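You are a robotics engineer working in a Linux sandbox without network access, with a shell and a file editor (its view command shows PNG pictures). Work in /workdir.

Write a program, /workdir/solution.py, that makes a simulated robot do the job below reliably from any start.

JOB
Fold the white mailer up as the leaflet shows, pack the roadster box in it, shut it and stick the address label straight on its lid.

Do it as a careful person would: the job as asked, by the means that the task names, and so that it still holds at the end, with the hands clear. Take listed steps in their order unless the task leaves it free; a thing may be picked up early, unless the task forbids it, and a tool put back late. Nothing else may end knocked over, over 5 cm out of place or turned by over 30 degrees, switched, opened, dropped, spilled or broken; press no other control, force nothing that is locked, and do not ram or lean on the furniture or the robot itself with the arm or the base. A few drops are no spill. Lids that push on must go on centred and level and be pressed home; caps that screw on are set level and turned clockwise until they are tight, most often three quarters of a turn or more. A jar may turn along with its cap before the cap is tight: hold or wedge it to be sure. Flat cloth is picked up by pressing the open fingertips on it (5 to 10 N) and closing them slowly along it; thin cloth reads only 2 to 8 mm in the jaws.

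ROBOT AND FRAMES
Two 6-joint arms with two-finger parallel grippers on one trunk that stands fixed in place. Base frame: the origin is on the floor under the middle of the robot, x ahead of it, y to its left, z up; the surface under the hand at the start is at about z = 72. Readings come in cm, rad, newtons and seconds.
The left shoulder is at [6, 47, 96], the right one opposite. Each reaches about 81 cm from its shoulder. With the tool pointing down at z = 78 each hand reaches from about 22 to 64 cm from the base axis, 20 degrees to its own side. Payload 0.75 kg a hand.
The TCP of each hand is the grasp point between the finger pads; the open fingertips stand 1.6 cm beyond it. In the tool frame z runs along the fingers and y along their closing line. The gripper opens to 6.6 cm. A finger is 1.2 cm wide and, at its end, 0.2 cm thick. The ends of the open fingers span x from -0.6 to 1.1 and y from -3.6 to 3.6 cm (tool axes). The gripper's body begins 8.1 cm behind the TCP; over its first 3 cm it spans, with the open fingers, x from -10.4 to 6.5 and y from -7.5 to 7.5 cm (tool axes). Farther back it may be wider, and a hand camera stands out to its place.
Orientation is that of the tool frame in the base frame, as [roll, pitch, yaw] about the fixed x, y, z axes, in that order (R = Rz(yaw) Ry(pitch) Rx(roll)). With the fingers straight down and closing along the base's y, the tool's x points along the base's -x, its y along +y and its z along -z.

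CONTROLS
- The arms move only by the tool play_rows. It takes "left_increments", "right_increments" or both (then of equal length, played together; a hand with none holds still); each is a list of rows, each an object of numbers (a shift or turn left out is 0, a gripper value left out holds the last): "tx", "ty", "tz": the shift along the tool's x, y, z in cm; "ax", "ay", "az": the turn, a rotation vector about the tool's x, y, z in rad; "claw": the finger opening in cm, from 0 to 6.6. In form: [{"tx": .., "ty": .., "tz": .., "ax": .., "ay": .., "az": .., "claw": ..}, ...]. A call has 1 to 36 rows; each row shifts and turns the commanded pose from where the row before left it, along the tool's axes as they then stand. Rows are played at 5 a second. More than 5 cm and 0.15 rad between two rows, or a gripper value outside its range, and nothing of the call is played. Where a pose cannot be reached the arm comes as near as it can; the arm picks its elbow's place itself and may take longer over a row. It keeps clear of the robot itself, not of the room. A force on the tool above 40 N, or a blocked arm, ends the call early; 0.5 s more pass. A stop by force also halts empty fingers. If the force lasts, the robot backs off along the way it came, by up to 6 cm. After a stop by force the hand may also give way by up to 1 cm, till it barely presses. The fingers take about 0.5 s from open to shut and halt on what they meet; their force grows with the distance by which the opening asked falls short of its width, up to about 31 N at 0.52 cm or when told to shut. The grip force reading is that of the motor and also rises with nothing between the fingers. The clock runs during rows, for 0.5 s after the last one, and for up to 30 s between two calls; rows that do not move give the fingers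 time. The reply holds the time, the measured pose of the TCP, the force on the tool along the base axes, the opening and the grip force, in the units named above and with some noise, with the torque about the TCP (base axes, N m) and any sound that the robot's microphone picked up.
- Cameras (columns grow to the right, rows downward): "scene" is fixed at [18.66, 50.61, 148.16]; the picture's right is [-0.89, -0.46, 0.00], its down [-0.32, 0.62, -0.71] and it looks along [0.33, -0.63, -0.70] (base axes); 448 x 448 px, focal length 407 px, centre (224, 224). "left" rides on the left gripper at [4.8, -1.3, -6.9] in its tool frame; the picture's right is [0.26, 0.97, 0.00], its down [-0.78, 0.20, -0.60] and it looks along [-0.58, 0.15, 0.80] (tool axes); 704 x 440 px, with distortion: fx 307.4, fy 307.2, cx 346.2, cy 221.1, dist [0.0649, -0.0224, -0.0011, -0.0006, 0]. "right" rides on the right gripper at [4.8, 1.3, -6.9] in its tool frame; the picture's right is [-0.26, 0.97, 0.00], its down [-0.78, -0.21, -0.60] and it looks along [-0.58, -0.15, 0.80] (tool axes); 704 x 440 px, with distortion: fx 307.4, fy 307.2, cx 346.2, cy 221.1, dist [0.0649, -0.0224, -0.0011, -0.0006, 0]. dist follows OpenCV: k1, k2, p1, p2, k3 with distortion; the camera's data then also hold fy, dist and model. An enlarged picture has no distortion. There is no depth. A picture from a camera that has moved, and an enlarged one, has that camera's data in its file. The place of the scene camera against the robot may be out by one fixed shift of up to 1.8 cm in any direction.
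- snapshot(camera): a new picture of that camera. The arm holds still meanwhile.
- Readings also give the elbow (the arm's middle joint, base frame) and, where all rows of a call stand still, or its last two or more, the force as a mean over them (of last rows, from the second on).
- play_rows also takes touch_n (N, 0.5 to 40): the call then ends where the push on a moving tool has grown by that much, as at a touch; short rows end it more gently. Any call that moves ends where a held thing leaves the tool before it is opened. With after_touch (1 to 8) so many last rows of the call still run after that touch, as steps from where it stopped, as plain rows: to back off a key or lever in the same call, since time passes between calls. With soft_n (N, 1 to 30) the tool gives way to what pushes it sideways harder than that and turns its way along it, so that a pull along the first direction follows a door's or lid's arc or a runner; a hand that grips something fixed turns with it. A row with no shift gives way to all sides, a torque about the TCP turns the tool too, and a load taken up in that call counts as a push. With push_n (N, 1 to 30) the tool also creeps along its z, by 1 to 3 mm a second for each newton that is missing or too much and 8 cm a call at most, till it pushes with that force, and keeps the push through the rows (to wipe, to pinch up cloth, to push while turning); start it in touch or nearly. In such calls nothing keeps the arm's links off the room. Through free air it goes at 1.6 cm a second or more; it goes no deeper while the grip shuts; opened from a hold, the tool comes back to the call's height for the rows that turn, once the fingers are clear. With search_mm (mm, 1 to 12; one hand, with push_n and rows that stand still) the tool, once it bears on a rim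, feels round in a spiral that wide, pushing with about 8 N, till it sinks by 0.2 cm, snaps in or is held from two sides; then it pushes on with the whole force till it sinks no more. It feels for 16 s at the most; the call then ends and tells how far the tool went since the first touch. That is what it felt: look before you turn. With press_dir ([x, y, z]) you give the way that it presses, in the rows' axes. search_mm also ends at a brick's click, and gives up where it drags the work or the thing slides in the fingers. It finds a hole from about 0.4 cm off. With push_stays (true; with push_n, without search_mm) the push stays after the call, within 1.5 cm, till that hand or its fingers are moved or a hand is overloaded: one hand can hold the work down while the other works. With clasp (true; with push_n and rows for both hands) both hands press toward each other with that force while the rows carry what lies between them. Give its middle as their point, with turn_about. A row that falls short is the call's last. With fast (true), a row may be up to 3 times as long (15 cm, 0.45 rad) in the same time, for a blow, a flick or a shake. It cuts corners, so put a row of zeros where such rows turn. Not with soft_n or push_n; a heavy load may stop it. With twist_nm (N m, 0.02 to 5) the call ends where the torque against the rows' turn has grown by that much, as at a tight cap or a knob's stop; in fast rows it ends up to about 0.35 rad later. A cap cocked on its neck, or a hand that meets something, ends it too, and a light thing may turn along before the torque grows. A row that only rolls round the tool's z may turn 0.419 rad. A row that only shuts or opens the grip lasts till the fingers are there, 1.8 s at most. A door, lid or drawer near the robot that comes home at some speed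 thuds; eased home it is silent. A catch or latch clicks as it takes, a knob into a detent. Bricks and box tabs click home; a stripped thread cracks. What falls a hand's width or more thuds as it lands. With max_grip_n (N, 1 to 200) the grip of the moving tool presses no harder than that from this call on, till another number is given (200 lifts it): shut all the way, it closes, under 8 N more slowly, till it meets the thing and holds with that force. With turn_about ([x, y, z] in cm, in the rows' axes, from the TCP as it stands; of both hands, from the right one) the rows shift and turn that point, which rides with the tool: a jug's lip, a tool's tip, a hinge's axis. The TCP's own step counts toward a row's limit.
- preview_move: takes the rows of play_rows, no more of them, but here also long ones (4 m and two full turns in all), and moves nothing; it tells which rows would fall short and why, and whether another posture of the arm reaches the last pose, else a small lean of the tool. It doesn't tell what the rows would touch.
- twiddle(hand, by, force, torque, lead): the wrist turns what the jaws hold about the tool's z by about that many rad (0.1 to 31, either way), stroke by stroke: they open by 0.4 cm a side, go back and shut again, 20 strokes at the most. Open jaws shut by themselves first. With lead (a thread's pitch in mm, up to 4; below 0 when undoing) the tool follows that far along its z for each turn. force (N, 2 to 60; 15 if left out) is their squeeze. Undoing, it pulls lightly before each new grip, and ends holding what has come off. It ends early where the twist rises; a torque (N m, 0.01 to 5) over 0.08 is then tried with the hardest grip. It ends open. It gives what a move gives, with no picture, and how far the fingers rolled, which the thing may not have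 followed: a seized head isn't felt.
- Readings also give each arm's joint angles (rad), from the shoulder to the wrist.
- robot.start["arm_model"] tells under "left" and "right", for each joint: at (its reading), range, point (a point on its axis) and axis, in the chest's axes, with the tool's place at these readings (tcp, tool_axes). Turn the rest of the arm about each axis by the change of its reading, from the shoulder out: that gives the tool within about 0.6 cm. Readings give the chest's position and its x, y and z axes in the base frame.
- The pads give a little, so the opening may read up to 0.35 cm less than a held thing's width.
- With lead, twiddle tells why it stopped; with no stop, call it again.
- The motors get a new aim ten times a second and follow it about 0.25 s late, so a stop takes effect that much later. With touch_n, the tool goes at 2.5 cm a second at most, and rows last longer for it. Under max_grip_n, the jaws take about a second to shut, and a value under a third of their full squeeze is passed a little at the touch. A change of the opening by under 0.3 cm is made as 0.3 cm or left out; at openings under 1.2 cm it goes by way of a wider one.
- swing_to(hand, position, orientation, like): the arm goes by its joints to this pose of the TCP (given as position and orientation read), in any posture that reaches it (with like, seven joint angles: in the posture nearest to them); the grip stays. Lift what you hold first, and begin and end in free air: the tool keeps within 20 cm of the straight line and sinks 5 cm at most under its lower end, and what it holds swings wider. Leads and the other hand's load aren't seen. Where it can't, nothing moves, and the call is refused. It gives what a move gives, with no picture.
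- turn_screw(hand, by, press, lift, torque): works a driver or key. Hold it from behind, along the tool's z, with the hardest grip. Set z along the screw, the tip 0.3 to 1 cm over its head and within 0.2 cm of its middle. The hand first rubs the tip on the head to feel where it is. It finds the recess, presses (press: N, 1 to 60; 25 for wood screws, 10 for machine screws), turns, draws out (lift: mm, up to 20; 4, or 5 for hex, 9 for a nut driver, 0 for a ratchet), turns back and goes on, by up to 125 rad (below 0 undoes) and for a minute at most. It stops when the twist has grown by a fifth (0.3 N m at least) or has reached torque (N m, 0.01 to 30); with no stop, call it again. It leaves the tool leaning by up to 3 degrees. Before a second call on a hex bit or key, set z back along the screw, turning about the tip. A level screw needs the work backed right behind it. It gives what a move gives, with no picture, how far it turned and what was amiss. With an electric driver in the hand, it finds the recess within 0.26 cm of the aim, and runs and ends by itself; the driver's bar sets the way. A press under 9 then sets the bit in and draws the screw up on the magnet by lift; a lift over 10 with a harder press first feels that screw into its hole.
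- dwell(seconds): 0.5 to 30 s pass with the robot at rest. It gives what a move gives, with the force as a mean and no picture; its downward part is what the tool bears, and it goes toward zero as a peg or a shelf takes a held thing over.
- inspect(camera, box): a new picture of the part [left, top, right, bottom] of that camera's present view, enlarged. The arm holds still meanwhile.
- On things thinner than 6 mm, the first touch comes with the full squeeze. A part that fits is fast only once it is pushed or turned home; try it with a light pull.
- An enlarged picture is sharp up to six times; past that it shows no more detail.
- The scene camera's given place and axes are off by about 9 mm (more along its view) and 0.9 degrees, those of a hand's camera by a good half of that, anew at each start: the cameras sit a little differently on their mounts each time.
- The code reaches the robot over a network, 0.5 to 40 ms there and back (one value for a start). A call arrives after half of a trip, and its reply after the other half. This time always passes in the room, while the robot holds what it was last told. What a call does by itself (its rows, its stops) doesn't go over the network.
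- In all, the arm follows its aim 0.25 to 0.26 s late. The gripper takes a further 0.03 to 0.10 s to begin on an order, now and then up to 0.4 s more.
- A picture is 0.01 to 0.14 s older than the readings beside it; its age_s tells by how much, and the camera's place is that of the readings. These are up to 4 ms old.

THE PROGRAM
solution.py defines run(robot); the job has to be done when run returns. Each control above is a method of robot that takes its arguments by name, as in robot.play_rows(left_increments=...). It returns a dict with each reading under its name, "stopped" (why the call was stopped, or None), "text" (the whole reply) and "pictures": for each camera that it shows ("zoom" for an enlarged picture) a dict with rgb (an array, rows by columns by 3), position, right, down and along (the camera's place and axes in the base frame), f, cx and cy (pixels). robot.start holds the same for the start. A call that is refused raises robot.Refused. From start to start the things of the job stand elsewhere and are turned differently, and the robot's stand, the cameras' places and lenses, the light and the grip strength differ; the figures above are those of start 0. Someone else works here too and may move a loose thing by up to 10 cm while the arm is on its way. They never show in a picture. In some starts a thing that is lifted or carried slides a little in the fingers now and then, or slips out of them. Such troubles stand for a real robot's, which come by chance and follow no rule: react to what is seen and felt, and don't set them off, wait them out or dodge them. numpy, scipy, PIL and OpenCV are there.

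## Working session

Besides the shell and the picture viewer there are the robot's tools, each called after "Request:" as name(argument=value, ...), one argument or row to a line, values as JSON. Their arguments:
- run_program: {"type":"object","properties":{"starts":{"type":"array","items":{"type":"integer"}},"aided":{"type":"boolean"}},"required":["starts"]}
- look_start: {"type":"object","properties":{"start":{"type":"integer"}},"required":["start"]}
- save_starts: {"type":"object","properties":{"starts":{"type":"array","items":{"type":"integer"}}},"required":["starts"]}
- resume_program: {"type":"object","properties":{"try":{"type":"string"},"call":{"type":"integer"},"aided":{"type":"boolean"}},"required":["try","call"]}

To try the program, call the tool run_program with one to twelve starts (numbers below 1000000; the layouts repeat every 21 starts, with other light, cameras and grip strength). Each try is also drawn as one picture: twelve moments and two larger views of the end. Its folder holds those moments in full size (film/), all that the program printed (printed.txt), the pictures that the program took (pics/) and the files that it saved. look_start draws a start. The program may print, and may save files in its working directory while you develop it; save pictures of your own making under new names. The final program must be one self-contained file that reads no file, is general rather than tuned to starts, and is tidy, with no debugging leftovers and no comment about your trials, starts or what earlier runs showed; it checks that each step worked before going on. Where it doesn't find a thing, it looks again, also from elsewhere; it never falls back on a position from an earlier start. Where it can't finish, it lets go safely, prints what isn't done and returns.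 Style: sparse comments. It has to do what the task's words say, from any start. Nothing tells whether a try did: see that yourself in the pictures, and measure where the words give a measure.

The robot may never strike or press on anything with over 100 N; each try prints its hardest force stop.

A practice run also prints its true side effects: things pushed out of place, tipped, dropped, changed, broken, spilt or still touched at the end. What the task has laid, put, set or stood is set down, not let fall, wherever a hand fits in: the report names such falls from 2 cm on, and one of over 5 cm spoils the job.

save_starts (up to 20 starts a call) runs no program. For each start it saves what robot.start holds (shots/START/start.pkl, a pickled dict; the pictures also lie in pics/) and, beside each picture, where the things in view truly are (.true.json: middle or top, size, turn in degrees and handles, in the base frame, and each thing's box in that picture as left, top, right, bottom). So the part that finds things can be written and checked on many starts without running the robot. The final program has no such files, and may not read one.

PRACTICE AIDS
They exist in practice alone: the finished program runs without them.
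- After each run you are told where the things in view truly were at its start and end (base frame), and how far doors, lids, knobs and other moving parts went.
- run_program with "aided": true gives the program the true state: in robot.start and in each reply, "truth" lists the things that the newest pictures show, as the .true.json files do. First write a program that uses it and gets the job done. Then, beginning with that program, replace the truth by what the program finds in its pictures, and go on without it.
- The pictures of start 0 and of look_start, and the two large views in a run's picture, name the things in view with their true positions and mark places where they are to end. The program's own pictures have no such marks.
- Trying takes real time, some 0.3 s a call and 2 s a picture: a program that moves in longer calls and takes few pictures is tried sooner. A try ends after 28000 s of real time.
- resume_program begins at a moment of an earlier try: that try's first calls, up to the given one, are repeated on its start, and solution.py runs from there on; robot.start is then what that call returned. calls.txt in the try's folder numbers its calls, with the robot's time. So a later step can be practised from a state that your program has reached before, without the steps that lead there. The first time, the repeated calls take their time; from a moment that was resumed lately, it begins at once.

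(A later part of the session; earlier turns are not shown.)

View /workdir/v/a.png

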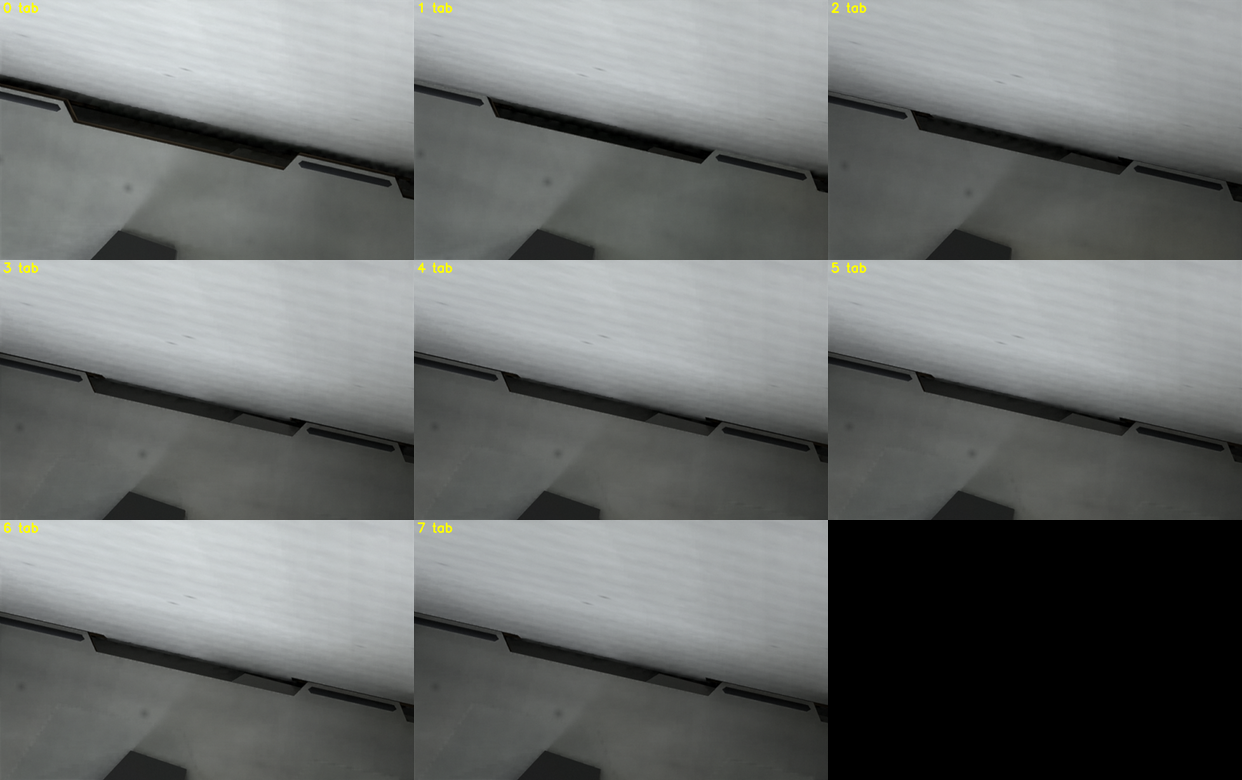

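```bash
cd /workdir; ls; ls dev; cat dev/mk.sh dev/show.sh; cat dev/kin.py dev/arm.py
```

```text
__pycache__
dev
pics
runs
shots
solution.py
start0
v
arm.py
base0.py
card.py
dbg.py
e1.py
e10.py
e11.py
e12.py
e2.py
e3.py
e4.py
e5.py
e6.py
e7.py
e8.py
e9.py
fit.pkl
fit2.pkl
geo.py
kin.py
mk.sh
off.py
ops0.py
ops1.py
ops2.py
ops3.py
rect.py
sheet.py
show.sh
t1.py
t2.py
t3.py
t4.py
t5.py
t6.py
t7.py
t8.py
t9.py
#!/bin/bash
cd /workdir/dev; cat kin.py arm.py geo.py card.py dbg.py "$@" > ../solution.py
python3 - <<'P'
import os,glob,pickle,base64
f=os.environ.get("FROM")
if f:
    n,name=f.split(":"); d=glob.glob(f"/workdir/runs/{int(n):03d}_*")[0]; m=pickle.load(open(d+"/marks.pkl","rb"))[name]
    t=f"RESUME = pickle.loads(__import__('base64').b64decode({base64.b64encode(pickle.dumps(m))!r}))\n"; print("try",os.path.basename(d),"call",m["n"])
else: t="RESUME = None\n"
open("/workdir/solution.py","a").write(t)
P
python3 -m py_compile ../solution.py
#!/bin/bash
cd /workdir; d=$(ls -d runs/* | tail -1); cat $d/log.txt; python3 dev/sheet.py - "${1:--}" ${2:-250}
import numpy as np, cv2, json, pickle, time, re
from scipy.spatial.transform import Rotation as Rot
from PIL import Image
np.set_printoptions(precision=2, suppress=True, linewidth=200)

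def C(a): return np.cos(np.radians(a))
def S(a): return np.sin(np.radians(a))
def rx(a): return np.array([[1, 0, 0], [0, C(a), -S(a)], [0, S(a), C(a)]])
def ry(a): return np.array([[C(a), 0, S(a)], [0, 1, 0], [-S(a), 0, C(a)]])
def rz(a): return np.array([[C(a), -S(a), 0], [S(a), C(a), 0], [0, 0, 1]])
def unit(v): v = np.array(v, float); return v / np.linalg.norm(v)
def frame(z, y):
    z = unit(z); y = np.array(y, float); y = unit(y - z * (y @ z))
    return np.column_stack([np.cross(y, z), y, z])
DOWN = frame([0, 0, -1], [0, 1, 0])
FLANGE = ry(-90) @ DOWN
SIDE = {"left": -1, "right": 1}
UPPER, BEND, FORE, HAND = np.hypot(30, 5.955), np.arctan2(5.955, 30), 30.0, 20.0
def shoulder(h): return np.array([6, -47 * SIDE[h], 96.0])
def links(h, q):
    """A point on each joint's axis, the axes, and the tool's axes."""
    s = SIDE[h]; d = np.degrees(q)
    Z = rz(s * d[0]); A = Z @ ry(d[1] + d[2] - 90); B = A @ rx(s * d[3]); D = B @ ry(d[4])
    o = shoulder(h); e = o + UPPER * Z @ [np.sin(q[1] + BEND), 0, np.cos(q[1] + BEND)]; w = e + FORE * A[:, 0]
    return np.array([o, o, e, w, w, w]), np.array([s * Z[:, 2], Z[:, 1], Z[:, 1], s * A[:, 0], B[:, 1], s * D[:, 0]]), D @ rx(s * d[5]) @ FLANGE
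def fk(h, q):
    at, _, R = links(h, q)
    return at[5] + HAND * R[:, 2], R
def wrap(a): return (a + np.pi) % (2 * np.pi) - np.pi
def ik(h, p, R, near):
    s = SIDE[h]
    w = p - HAND * R[:, 2] - shoulder(h)
    yaw = np.arctan2(w[1], w[0]); r = np.hypot(w[0], w[1]); D = np.hypot(r, w[2])
    if D > UPPER + FORE - 0.05: return None
    a = np.arccos((UPPER ** 2 + D * D - FORE ** 2) / (2 * UPPER * D)); b = np.arccos((FORE ** 2 + D * D - UPPER ** 2) / (2 * FORE * D))
    el = np.arctan2(w[2], r)
    q1 = np.pi / 2 - el - a - BEND; pitch = b - el
    W = (rz(np.degrees(yaw)) @ ry(np.degrees(pitch))).T @ R @ FLANGE.T
    best = None
    for k in (1, -1):
        q5 = k * np.arccos(np.clip(W[0, 0], -1, 1))
        q = np.array([s * yaw, q1, pitch + np.pi / 2 - q1, s * np.arctan2(k * W[1, 0], -k * W[2, 0]), q5, s * np.arctan2(k * W[0, 1], k * W[0, 2])])
        q[[3, 5]] = near[[3, 5]] + wrap(q[[3, 5]] - near[[3, 5]])
        if best is None or np.abs(q - near).sum() < np.abs(best - near).sum(): best = q
    return best
def joints(r, h): return np.delete(np.array(r[h + "_joint angles"], float), 2)
def pose_of(r, h): return np.array(r[h + "_position"], float), Rot.from_euler("xyz", r[h + "_orientation"]).as_matrix()
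def angle(R): return np.degrees(np.linalg.norm(Rot.from_matrix(R).as_rotvec()))

KEYS = ("tx", "ty", "tz", "ax", "ay", "az", "claw")
TIP = np.array([0.25, 0, 1.6])
def rv(x): return Rot.from_rotvec(x).as_matrix()
def log3(R): return Rot.from_matrix(R).as_rotvec()
STIFF = np.array([170, 330, 300, 35, 100, 35])
LIMITS = np.array([[-3.05, -1.81, .04, -3.05, -1.83, -3.05], [3.05, 1.22, 3.1, 3.05, 2.19, 3.05]])
ZERO = np.zeros(3)
def jac(h, q):
    at, axes, R = links(h, q)
    return np.cross(axes, at[5] + R @ (TIP + [0, 0, HAND]) - at).T / 100

class Arm:
    def __init__(s, h, start):
        s.h = h
        s.q = joints(start, h)
        s.cal = np.zeros(12)
        s.learnt = np.zeros((2, 6))
        s.read(start)
        s.cmd = pose_of(start, h); s.qc = s.q.copy(); s.qd = s.q.copy()
        s.claw = min(start[h + "_grip_width"], 6.6)
        s.goal = s.pose()
        s.run = np.zeros(6); s.f = ZERO; s.ff = np.zeros(6)
    def read(s, r):
        q = joints(r, s.h); q2 = ik(s.h, *pose_of(r, s.h), q)
        s.q = q2 if q2 is not None and np.abs(q2 - q).max() < .01 else q
        s.force = np.array(r[s.h + "_force"]); s.width = r[s.h + "_grip_width"]
    def lag(s, q):
        """How far each joint comes to rest from its command after moving up (row 0) or down (row 1)."""
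        at, axes, R = links(s.h, q)
        lever = lambda p, n: -np.cross(axes, p - at)[:, 2] * (np.arange(6) < n)
        load = .0981 * (.75 * lever(at[2], 2) + .4 * lever(at[3], 3) + .9 * lever(at[5] + R @ [-1, 0, 7], 6))
        sag = load * [0, .185, .11, .35, .38, .3]; band = np.abs(load) * [0, .1, .045, 0, 0, 0] + [.18, .5, .35, .1, .28, .15]
        return np.radians([sag - band, sag + band]) + s.learnt
    def learn(s):
        miss = s.q - s.qc - s.lag(s.q)
        for j in np.flatnonzero(np.abs(s.run) > .012):
            k = int(s.run[j] < 0); d = np.clip(miss[k, j], -.015, .015)
            s.learnt[k, j] += .3 * d
    def base(s):
        B = rv(s.cal[9:12]); c = np.array([35, 0, 72.])
        return B, c - B @ c + s.cal[6:9]
    def pose(s, q=None):
        p, R = fk(s.h, (s.q if q is None else q) + s.cal[:6]); B, t = s.base()
        return B @ (p + R @ TIP) + t, B @ R
    def solve(s, p, R, near):
        B, t = s.base()
        q = ik(s.h, B.T @ (p - R @ TIP - t), B.T @ R, near + s.cal[:6])
        return None if q is None else q - s.cal[:6]

DATA = []
class Stopped(Exception): pass
class Rig:
    def __init__(s, robot):
        s.robot = robot; s.last = robot.start
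        s.arm = {h: Arm(h, robot.start) for h in SIDE}
    def took(s, r):
        s.last = r
        for a in s.arm.values(): a.read(r)
        return r
    def move(s, speed=10., free=True, wait=0, carry=False, **kw):
        paths = {h: kw.pop(h) for h in SIDE if h in kw}
        n = max(len(p) for p in paths.values())
        pts = {h: [] for h in paths}; leg = []
        cur = {h: (*s.arm[h].goal, s.arm[h].claw, s.arm[h].f) for h in paths}
        for i in range(n):
            nxt = {}
            for h, path in paths.items():
                w = path[min(i, len(path) - 1)]
                nxt[h] = (np.array(w[0], float), cur[h][1] if len(w) < 2 or w[1] is None else w[1], cur[h][2] if len(w) < 3 or w[2] is None else w[2], ZERO if len(w) < 4 else np.array(w[3], float))
            m = max(1, *[int(np.ceil(max(np.linalg.norm(nxt[h][0] - cur[h][0]) / (speed / 5), angle(cur[h][1].T @ nxt[h][1]) / min(5.5, speed * .8), np.linalg.norm(nxt[h][3] - cur[h][3]) / max(4, speed)) - 1e-6)) for h in paths])
            for h in paths:
                (p0, R0, c0, f0), (p1, R1, c1, f1) = cur[h], nxt[h]; d = log3(R0.T @ R1)
                pts[h] += [(p0 + (p1 - p0) * k / m, R0 @ rv(d * k / m), c0 + (c1 - c0) * k / m, f0 + (f1 - f0) * k / m) for k in range(1, m + 1)]
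            cur = nxt; leg += [i] * m
        plan = {}
        for h in paths:
            a = s.arm[h]; q, e, run, ff = a.qd, a.qc - a.qd - a.ff, a.run.copy(), a.ff; plan[h] = [(a.cmd, a.claw)]
            for p, R, c, f in pts[h] + pts[h][-1:] * wait:
                q2 = a.solve(p, R, q)
                if q2 is None: raise RuntimeError(f"{h} cannot reach {p}")
                ff2 = jac(h, q2 + a.cal[:6]).T @ f / STIFF
                d = q2 - q + (ff2 - ff) * (np.abs(ff2) > np.abs(ff)); q, ff = q2, ff2
                run = np.where(d * run < -1e-12, d, run + d); lag = a.lag(q)
                e = e + np.clip(np.where(run > 0, -lag[0], -lag[1]) - e, -.03, .03) * np.clip(np.abs(run) / .003, 0, 1)
                plan[h].append((fk(h, q + e + ff), c))
            pts[h] = plan[h][-1][0], q, q + e + ff, (p, R), c, run, f, ff
        rows = {h: [] for h in paths}; leg += leg[-1:] * wait; legs = []
        for i in range(1, len(plan[h])):
            step = {h: (plan[h][i - 1][0][1].T @ (plan[h][i][0][0] - plan[h][i - 1][0][0]), log3(plan[h][i - 1][0][1].T @ plan[h][i][0][1])) for h in paths}
            n = 1 + int(max(max(np.linalg.norm(t) / 4.8, np.linalg.norm(w) / .14) for t, w in step.values()))
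            legs += [leg[i - 1]] * n
            for h, (t, w) in step.items():
                rows[h] += [dict(zip(KEYS, map(float, [*(rv(-w * k / n) @ t / n), *(w / n), np.clip(plan[h][i][1], 0, 6.6)]))) for k in range(n)]
        for i in range(0, len(rows[h]), 36):
            r = s.took(s.robot.play_rows(**{h + "_increments": rows[h][i:i + 36] for h in rows}, **kw))
            if r["stopped"]:
                if carry or "left the tool" not in r["stopped"]: raise Stopped(r["stopped"])
                print("slip", r["stopped"]); row = re.search(r"row (\d+)", r["stopped"]); k = legs[min(i + int(row[1]) - 1, len(legs) - 1)] if row else -1
                for h, a in s.arm.items():
                    goal, f = a.goal, a.f; s.sync(h)
                    if h not in paths: s.move(**{h: [(*goal, None, f)]}, free=False, speed=5)
                return s.move(speed, free, wait, **{h: p[min(k, len(p) - 1):] for h, p in paths.items()}, **kw)
        for h in paths:
            a = s.arm[h]; a.cmd, a.qd, a.qc, a.goal, a.claw, a.run, a.f, a.ff = pts[h]
            if np.linalg.norm(a.pose()[0] - a.goal[0]) > (1.5 if free else 3.5): raise Stopped(f"the {h} hand did not get there ")
            if free and not a.f.any():
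                DATA.append((h, a.qc.copy(), a.q.copy(), a.run.copy(), a.qd.copy(), a.force.copy(), speed)); a.learn()
    def touch(s, h, way, most, force=3., speed=1.5):
        """Moves straight on till the tool meets something, and tells whether it did."""
        a = s.arm[h]; p, R = a.cmd; n = int(np.ceil(most * 5 / speed))
        r = s.took(s.robot.play_rows(**{h + "_increments": [dict(zip(KEYS, map(float, R.T @ way * most / n)))] * n}, touch_n=force))
        if r["stopped"] and "as was asked" not in r["stopped"]: raise Stopped(r["stopped"])
        a.run = a.q - a.qd; a.qd = a.q.copy(); a.goal = a.pose()
        a.qc = a.q - np.where(a.run > 0, *a.lag(a.q)); a.cmd = fk(h, a.qc)
        return bool(r["stopped"])
    def jaws(s, h, claw, rows=3, **kw):
        s.arm[h].claw = claw
        s.took(s.robot.play_rows(**{h + "_increments": [dict(claw=claw)] * rows}, **kw))
        return s.arm[h].width
    def aloft(s, h, p, R):
        """The same tool pose, high enough for the wrist to turn freely."""
        w = p - 21.6 * R[:, 2] - shoulder(h); up = max(0, 10 - w[2])
        flat = w * [1, 1, 0]; most = np.sqrt(57 ** 2 - (w[2] + up) ** 2)
        return p + up * np.array([0, 0, 1]) - flat * max(0, 1 - most / np.linalg.norm(flat)), R
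    def goto(s, h, path, speed=20, then=()):
        """Up, over by the joints, and down along the path."""
        a = s.arm[h]; top = s.aloft(h, *a.goal)
        if np.linalg.norm(top[0] - a.goal[0]) > 2: s.swing_joints(h, s.follow(h, a.q, [a.goal, top])[-1])
        top = s.aloft(h, *path[0][:2]); Q = s.follow(h, s.posture(h, [*path, *then]), [path[0], top])
        s.swing_joints(h, Q[-1])
        if len(path[0]) > 2 and path[0][2] is not None and abs(path[0][2] - a.claw) > .05: s.jaws(h, path[0][2], 1, max_grip_n=200)
        s.swing_joints(h, Q[0]); a.goal = path[0][:2]
        if path[1:]: s.move(**{h: path[1:]}, speed=speed)
    def follow(s, h, q, poses):
        Q = [q]
        for (p0, R, *_), (p1, *_) in zip(poses, poses[1:]):
            for k in np.linspace(0, 1, 9)[1:]:
                q = s.arm[h].solve(p0 + (p1 - p0) * k, R, Q[-1])
                if q is None: raise Stopped(f"{h} cannot reach {p1}")
                Q.append(np.clip(q, LIMITS[0] + .05, LIMITS[1] - .05))
        return Q
    def posture(s, h, poses):
        """The joint angles for the first pose from which the arm follows all the others best."""
        a = s.arm[h]; best = None
        for near in ([0, 0, 0, 0, 1, 0], [0, 0, 0, 1.5, 1, 0], [0, 0, 0, -1.5, 1, 0], [0, 0, 0, 0, -1, 0], [0, 0, 0, 2.5, 1, -2.5], [0, 0, 0, -2.5, 1, 2.5], [0, 0, 0, 1.5, -1, 2], [0, 0, 0, -1.5, -1, -2]):
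            Q = [np.array(near, float)]
            for p, R2, *_ in poses:
                R = R if R2 is None else R2; q = a.solve(p, R, Q[-1])
                if q is None: raise Stopped(f"{h} cannot reach {p}")
                if len(Q) == 1: q[[3, 5]] = wrap(q[[3, 5]])
                Q.append(q)
            Q = np.array(Q[1:]); top = np.abs(Q).max(0)
            cost = top[3] * 1.2 + top[5] * .3 + (Q[0, 4] < 0) * 1.5 + 100 * np.maximum(0, np.maximum(LIMITS[0] + .15 - Q, Q - LIMITS[1] + .15)).max()
            if best is None or cost < best[0]: best = cost, Q[0]
        return best[1]
    def swing(s, h, p, R, claw=None, f=None, then=()):
        s.swing_joints(h, s.posture(h, [(p, R), *then])); s.arm[h].goal = p, R
        if claw is not None: s.arm[h].claw = claw
    def swing_joints(s, h, q):
        a = s.arm[h]; run = q - a.q; lag = a.lag(q); qc = q - np.where(run > 0, lag[0], lag[1]); cmd = fk(h, qc)
        r = s.took(s.robot.swing_to(hand=h, position=cmd[0].tolist(), orientation=Rot.from_matrix(cmd[1]).as_euler("xyz").tolist(), like=np.insert(qc, 2, 0).tolist()))
        if r["stopped"]: raise Stopped(r["stopped"])
        a.cmd, a.qc, a.qd, a.run, a.goal, a.f, a.ff = cmd, qc, q, run, a.pose(q), ZERO, np.zeros(6)
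        DATA.append((h, a.qc.copy(), a.q.copy(), a.run.copy(), a.qd.copy(), a.force.copy(), -1))
    def sync(s, h): s.swing_joints(h, s.arm[h].q.copy())
```

```bash
cd /workdir; cat dev/geo.py dev/card.py dev/dbg.py
```

```text
U, V, UP = np.eye(3)
HANDS = {1: "right", -1: "left"}
def tool(back, cam):
    """Tool axes from the way toward the wrist and the side on which the camera rides."""
    z = -unit(back); x = unit(cam - z * (np.dot(cam, z)))
    return np.column_stack([x, np.cross(z, x), z])
def lean(by, az):
    """Tool leaning by so many degrees toward an azimuth (from +u, toward +v), camera underneath."""
    d = np.array([C(az), S(az), 0])
    return tool(S(by) * d + C(by) * UP, d - UP * 1e-3 if by < 80 else -UP)
def mirror(R):
    return np.diag([-1., 1, 1]) @ R @ np.diag([1., -1, 1])
class Side:
    """Mailer coordinates for one hand, mirrored for the left one."""
    def __init__(s, M, sign): s.R, s.t = M; s.sign = sign; s.h = HANDS[sign]; s.m = np.array([sign, 1, 1.])
    def __call__(s, p, R=None, claw=None, f=ZERO):
        if R is not None: R = s.R @ (R if s.sign > 0 else mirror(R))
        return s.R @ (s.m * p) + s.t, R, claw, s.R @ (s.m * f)
def tipat(p, R, w, side):
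    """Where the middle between the tips has to be for the finger on that side to have its tip at p."""
    y = R[:, 1] * np.sign(R[:, 1] @ side)
    return np.array(p, float) - y * w / 2
def low(R):
    """How far the lowest corner of a fingertip lies under its middle."""
    return .6 * abs(R[2, 0])

T = .28
def both(half): return half + [(-u, v) for u, v in half[::-1]]
PANELS = {"base": (None, None, None, both([(8.83, -5.26), (8.83, 5.26)])),
          "FW": ("base", -5.26, -U, both([(0, -8.92), (.54, -9.06), (.93, -9.46), (1.08, -10), (8.5, -10), (8.5, -5.26)])[:-1]),
          "BW": ("base", 5.26, U, both([(8.5, 5.26), (8.5, 10.07)])),
          "LID": ("BW", 10.07, U, both([(7.71, 10.07), (7.71, 20.22)])),
          "TF": ("LID", 20.22, U, both([(7.18, 20.22), (7.18, 22.3), (6.9, 23.32), (6.1, 24.05), (5.1, 24.3)]))}
for sign, side in ((1, "R"), (-1, "L")):
    for name, parent, at, outline in (
            ("FE", "FW", 8.5, [(8.5, -9.8), (10.8, -9.62), (13.17, -8.17), (13.17, -5.87), (12.75, -5.5), (8.5, -5.5)]),
            ("BE", "BW", 8.5, [(8.5, 5.5), (12.75, 5.5), (13.17, 5.87), (13.17, 8.17), (10.8, 9.6), (8.5, 9.78)]),
            ("LW", "LID", 7.71, [(7.71, 10.26), (8.55, 10.48), (9.28, 11.02), (9.93, 11.82), (11.48, 14.6), (11.48, 18.13), (7.71, 19.47)]),
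            ("OW", "base", 8.83, [(8.83, -5.3), (13.63, -5.3), (13.63, 5.3), (8.83, 5.3)]),
            ("WT", side + "OW", 13.63, [(13.63, -4.9), (14.31, -4.9), (14.31, 4.9), (13.63, 4.9)]),
            ("IW", side + "WT", 14.31, [(14.31, -4.9), (18.68, -4.6), (18.68, 4.6), (14.31, 4.9)])):
        PANELS[side + name] = (parent, sign * at, -sign * V, [(sign * u, v) for u, v in outline[::sign]])
def placed(folds):
    """Each panel's turn and shift from the flat blank, for the given fold angles."""
    out = {"base": (np.eye(3), ZERO)}
    for name, (parent, at, axis, _) in list(PANELS.items())[1:]:
        R, t = out[parent]; c = np.abs(np.cross(UP, axis)) * at + UP * T / 2; Q = rv(axis * np.radians(folds.get(name, 0)))
        out[name] = R @ Q, R @ (c - Q @ c) + t
    return out
def spot(folds, name, u, v, z=0):
    R, t = placed(folds)[name]
    return R @ [u, v, z] + t
def _fill(outline, step=.5):
    P = np.array(outline, np.float32); G = np.stack(np.meshgrid(*[np.arange(a, b, step) for a, b in zip(P.min(0), P.max(0))]), -1).reshape(-1, 2)
    G = [p for p in G if cv2.pointPolygonTest(P, tuple(map(float, p)), False) > 0] + [a + (b - a) * k for a, b in zip(P, np.roll(P, 1, 0)) for k in np.arange(0, 1, step / np.linalg.norm(b - a))]
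    return np.c_[G, np.full(len(G), T / 2)]
FILL = {n: _fill(p[3]) for n, p in PANELS.items()}

SHORT = lambda n: "".join(w[0] for w in n.replace("white mailer ", "").split()).upper() if n not in ("white mailer lid",) else "LID"
class Dbg:
    def __init__(s, g):
        s.g = g; s.n = 0; s.T = {}; s.sc = g.robot.start["pictures"].get("scene"); s.note(g.robot.start)
    def note(s, r):
        new = {t["name"]: t for t in r.get("truth", [])}; s.T.update(new)
        return " ".join(f"{SHORT(n)}={t['now']:.0f}" for n, t in sorted(new.items()) if "now" in t and abs(t["now"]) > .5) + (f" M={new['white mailer']['centre']} {new['white mailer']['yaw']} t{new['white mailer']['tilt']}" if "white mailer" in new else "")
    def M(s):
        m = s.T["white mailer"]; return rz(m["yaw"]), np.array([*m["centre"][:2], 72.0])
    def shot(s, tag, cam="scene", at=None, w=60):
        if cam == "scene":
            if s.sc is None: s.sc = s.g.robot.snapshot(camera="scene")["pictures"]["scene"]
            P = s.M()[1] + [0, 0, 3] if at is None else at
            d = P - s.sc["position"]; c = np.array([d @ s.sc["right"], d @ s.sc["down"]]) / (d @ s.sc["along"]) * s.sc["f"] + 224
            c = np.clip(c, w, 448 - w)
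            r = s.g.robot.inspect(camera="scene", box=[int(c[0] - w), int(c[1] - w), int(c[0] + w), int(c[1] + w)]); im = r["pictures"]["zoom"]["rgb"]
        else:
            r = s.g.robot.snapshot(camera=cam); im = r["pictures"][cam]["rgb"]
        im = np.ascontiguousarray(im).copy(); cv2.putText(im, f"{s.n} {tag}", (5, 20), 0, .7, (255, 255, 0), 2)
        Image.fromarray(im).save(f"d{s.n:03d}.png"); print(f"[{s.n}] {tag}:", s.note(r)); s.n += 1
    def zoom(s, tag, cam, box):
        r = s.g.robot.inspect(camera=cam, box=box); im = np.ascontiguousarray(r["pictures"]["zoom"]["rgb"]).copy(); cv2.putText(im, f"{s.n} {tag}", (5, 20), 0, .7, (255, 255, 0), 2)
        Image.fromarray(im).save(f"d{s.n:03d}.png"); print(f"[{s.n}] {tag}:", " ".join(f"{SHORT(t['name'])}={t['now']:.1f}" for t in r.get("truth", []) if "now" in t)); s.n += 1; s.note(r)
    def at(s, h, tag=""):
        a = s.g.arm[h]; R, t = s.M(); p = a.pose()[0]
        print("   ", tag, h[0], "tip", R.T @ (p - t), "err", R.T @ (p - a.goal[0]), "F", (R.T @ a.force).round(1), "w", a.width)
CAL8 = dict(left=[1.44, .62, -.49, -5.93, -.56, .87, -.56, -.6, -.06, .37, -.78, -.65], right=[-.46, -.58, .65, 1.17, .74, -1.32, .53, -.02, .07, -.18, -.02, -.01])
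def cal8(g):
    for h, c in CAL8.items():
        c = np.array(c); c[:6] = np.radians(c[:6]); c[9:] = np.radians(c[9:]); g.arm[h].cal = c; g.arm[h].goal = g.arm[h].pose()
_log = open("log.txt", "w", buffering=1)
_print = print
def print(*a, **k): _print(*a, **k, file=_log)
def _box(lo, hi, st=1.5):
    ax = [np.linspace(a, b, max(2, int((b - a) / st) + 2)) for a, b in zip(lo, hi)]
    return np.stack(np.meshgrid(*ax), -1).reshape(-1, 3)
BODY = np.vstack([_box([-2.3, -7.5, -10.5], [2.3, 7.5, -8.3]), _box([-3.2, -4, -12.7], [3.2, 4, -8.3]), _box([3, -3, -11], [6.3, 3, -7.5]), _box([-11.2, -2.5, -14.7], [-3, 2.5, -10.7]), _box([-3.5, -3.5, -23], [3.5, 3.5, -12.7])])
def cloud(p, R, w):
    f = [[sx * min(.6 + .33 * s_, 2.7), sy * (w / 2 + t * min(.2 + .42 * s_, 2.5)), -s_] for s_ in np.arange(0, 8.4, .7) for sx in (-1, 0, 1) for sy in (-1, 1) for t in (0, 1)]
    return np.vstack([BODY, f]) @ R.T + p
def gap(g, h, path):
    from scipy.spatial import cKDTree
    o = g.arm["left" if h == "right" else "right"]; T = cKDTree(cloud(*o.goal, o.claw)); a = g.arm[h]; R, c = a.goal[1], a.claw; d = []; z = []; q = a.qd; Q = []; ob = []; sx = 99
    for w in path:
        R = R if len(w) < 2 or w[1] is None else w[1]; c = c if len(w) < 3 or w[2] is None else w[2]
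        P = cloud(w[0], R, c); d.append(T.query(P)[0].min()); sx = min(sx, P[P[:, 2] < 84, 0].min(initial=99) - 18); z.append(P[:len(BODY), 2].min() - 72); ob.append(np.linalg.norm(np.maximum(np.abs((P - [57.1, -33.7, 75.7]) @ rz(-79)) - [5.5, 6, 3.7], 0), axis=1).min()); q = a.solve(w[0], R, q); Q.append(q)
        if q is None: return f"unreachable {w[0]}"
    Q = np.array(Q)
    return f"stand {sx:.1f} gap {min(d):.1f} body z {min(z):.1f} feeder {min(ob):.1f} q4..6 {Q[:, 3:].min(0).round(1)} {Q[:, 3:].max(0).round(1)}"
def clear(p, R, w, folds, other=None, skip=()):
    from scipy.spatial import cKDTree
    P = cloud(np.array(p, float), R, w); B, F = P[:len(BODY)], P[len(BODY):]; out = []
    for X, tag, lim in ((B, "body", 2), (F, "fing", .7)):
        T_ = cKDTree(X); D = {n: T_.query(FILL[n] @ Q.T + t)[0].min() for n, (Q, t) in placed(folds).items() if n not in skip}
        out.append(tag + " " + " ".join(f"{n}={x:.1f}" for n, x in D.items() if x < lim))
    return f"z {B[:, 2].min():.1f} " + " | ".join(out) + (f" | other {cKDTree(cloud(*other)).query(P)[0].min():.1f}" if other else "")
def rep(g, m, side, tag):
    a = g.arm[m.h]; p, Q = a.pose(); y = Q[:, 1] * np.sign(Q[:, 1] @ (m.R @ (m.m * side)))
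    print("   ", tag, m.m * (m.R.T @ (p + y * a.width / 2 - m.t)), (m.m * (m.R.T @ np.array(g.last.get(m.h + "_mean force", a.force)))).round(1), a.width)
class Count:
    def __init__(s, robot): s.r = robot; s.n = 0; s.seen = set(); s.start = robot.start; s.Refused = robot.Refused
    def __getattr__(s, k):
        def call(**kw):
            r = getattr(s.r, k)(**kw); s.n += 1
            t = [l for l in r["text"].split("\n") if l and "joints allow" not in l and not re.match(r"(t|(left_|right_|chest|truth|scene|zoom|left|right)[a-z_ ]*):", l)]
            if t and k not in ("inspect", "snapshot"): print("  !", s.n, " ".join(t).replace("; the commanded pose is now the measured one", "")[:200])
            return r
        return call
def stages(g, d, *steps):
    on = RESUME is None; marks = {}
    for name, f in steps:
        on = on or name == RESUME["name"]
        if not on: continue
        marks[name] = dict(name=name, n=g.robot.n, arms={h: dict(a.__dict__) for h, a in g.arm.items()}, T=dict(d.T), sc={k: v for k, v in d.sc.items() if k != "rgb"}, keep=dict(d.keep))
        marks[name] = pickle.loads(pickle.dumps(marks[name])); pickle.dump(marks, open("marks.pkl", "wb")); print(f"== {name} @{g.robot.n}")
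        f()
def run(robot):
    g = Rig(Count(robot)); cal8(g); d = Dbg(g); d.keep = {}
    if RESUME:
        for h, a in g.arm.items(): a.__dict__.update(RESUME["arms"][h])
        d.T, d.sc, g.robot.n, d.keep = RESUME["T"], RESUME["sc"], RESUME["n"], RESUME["keep"]
    try: go(g, d)
    except Stopped as e:
        print("STOPPED", e)
        for h in SIDE: d.at(h)
        d.shot("stop"); d.shot("stop", cam="left"); d.shot("stop", cam="right")
    finally: pickle.dump(DATA, open("data.pkl", "wb"))
```

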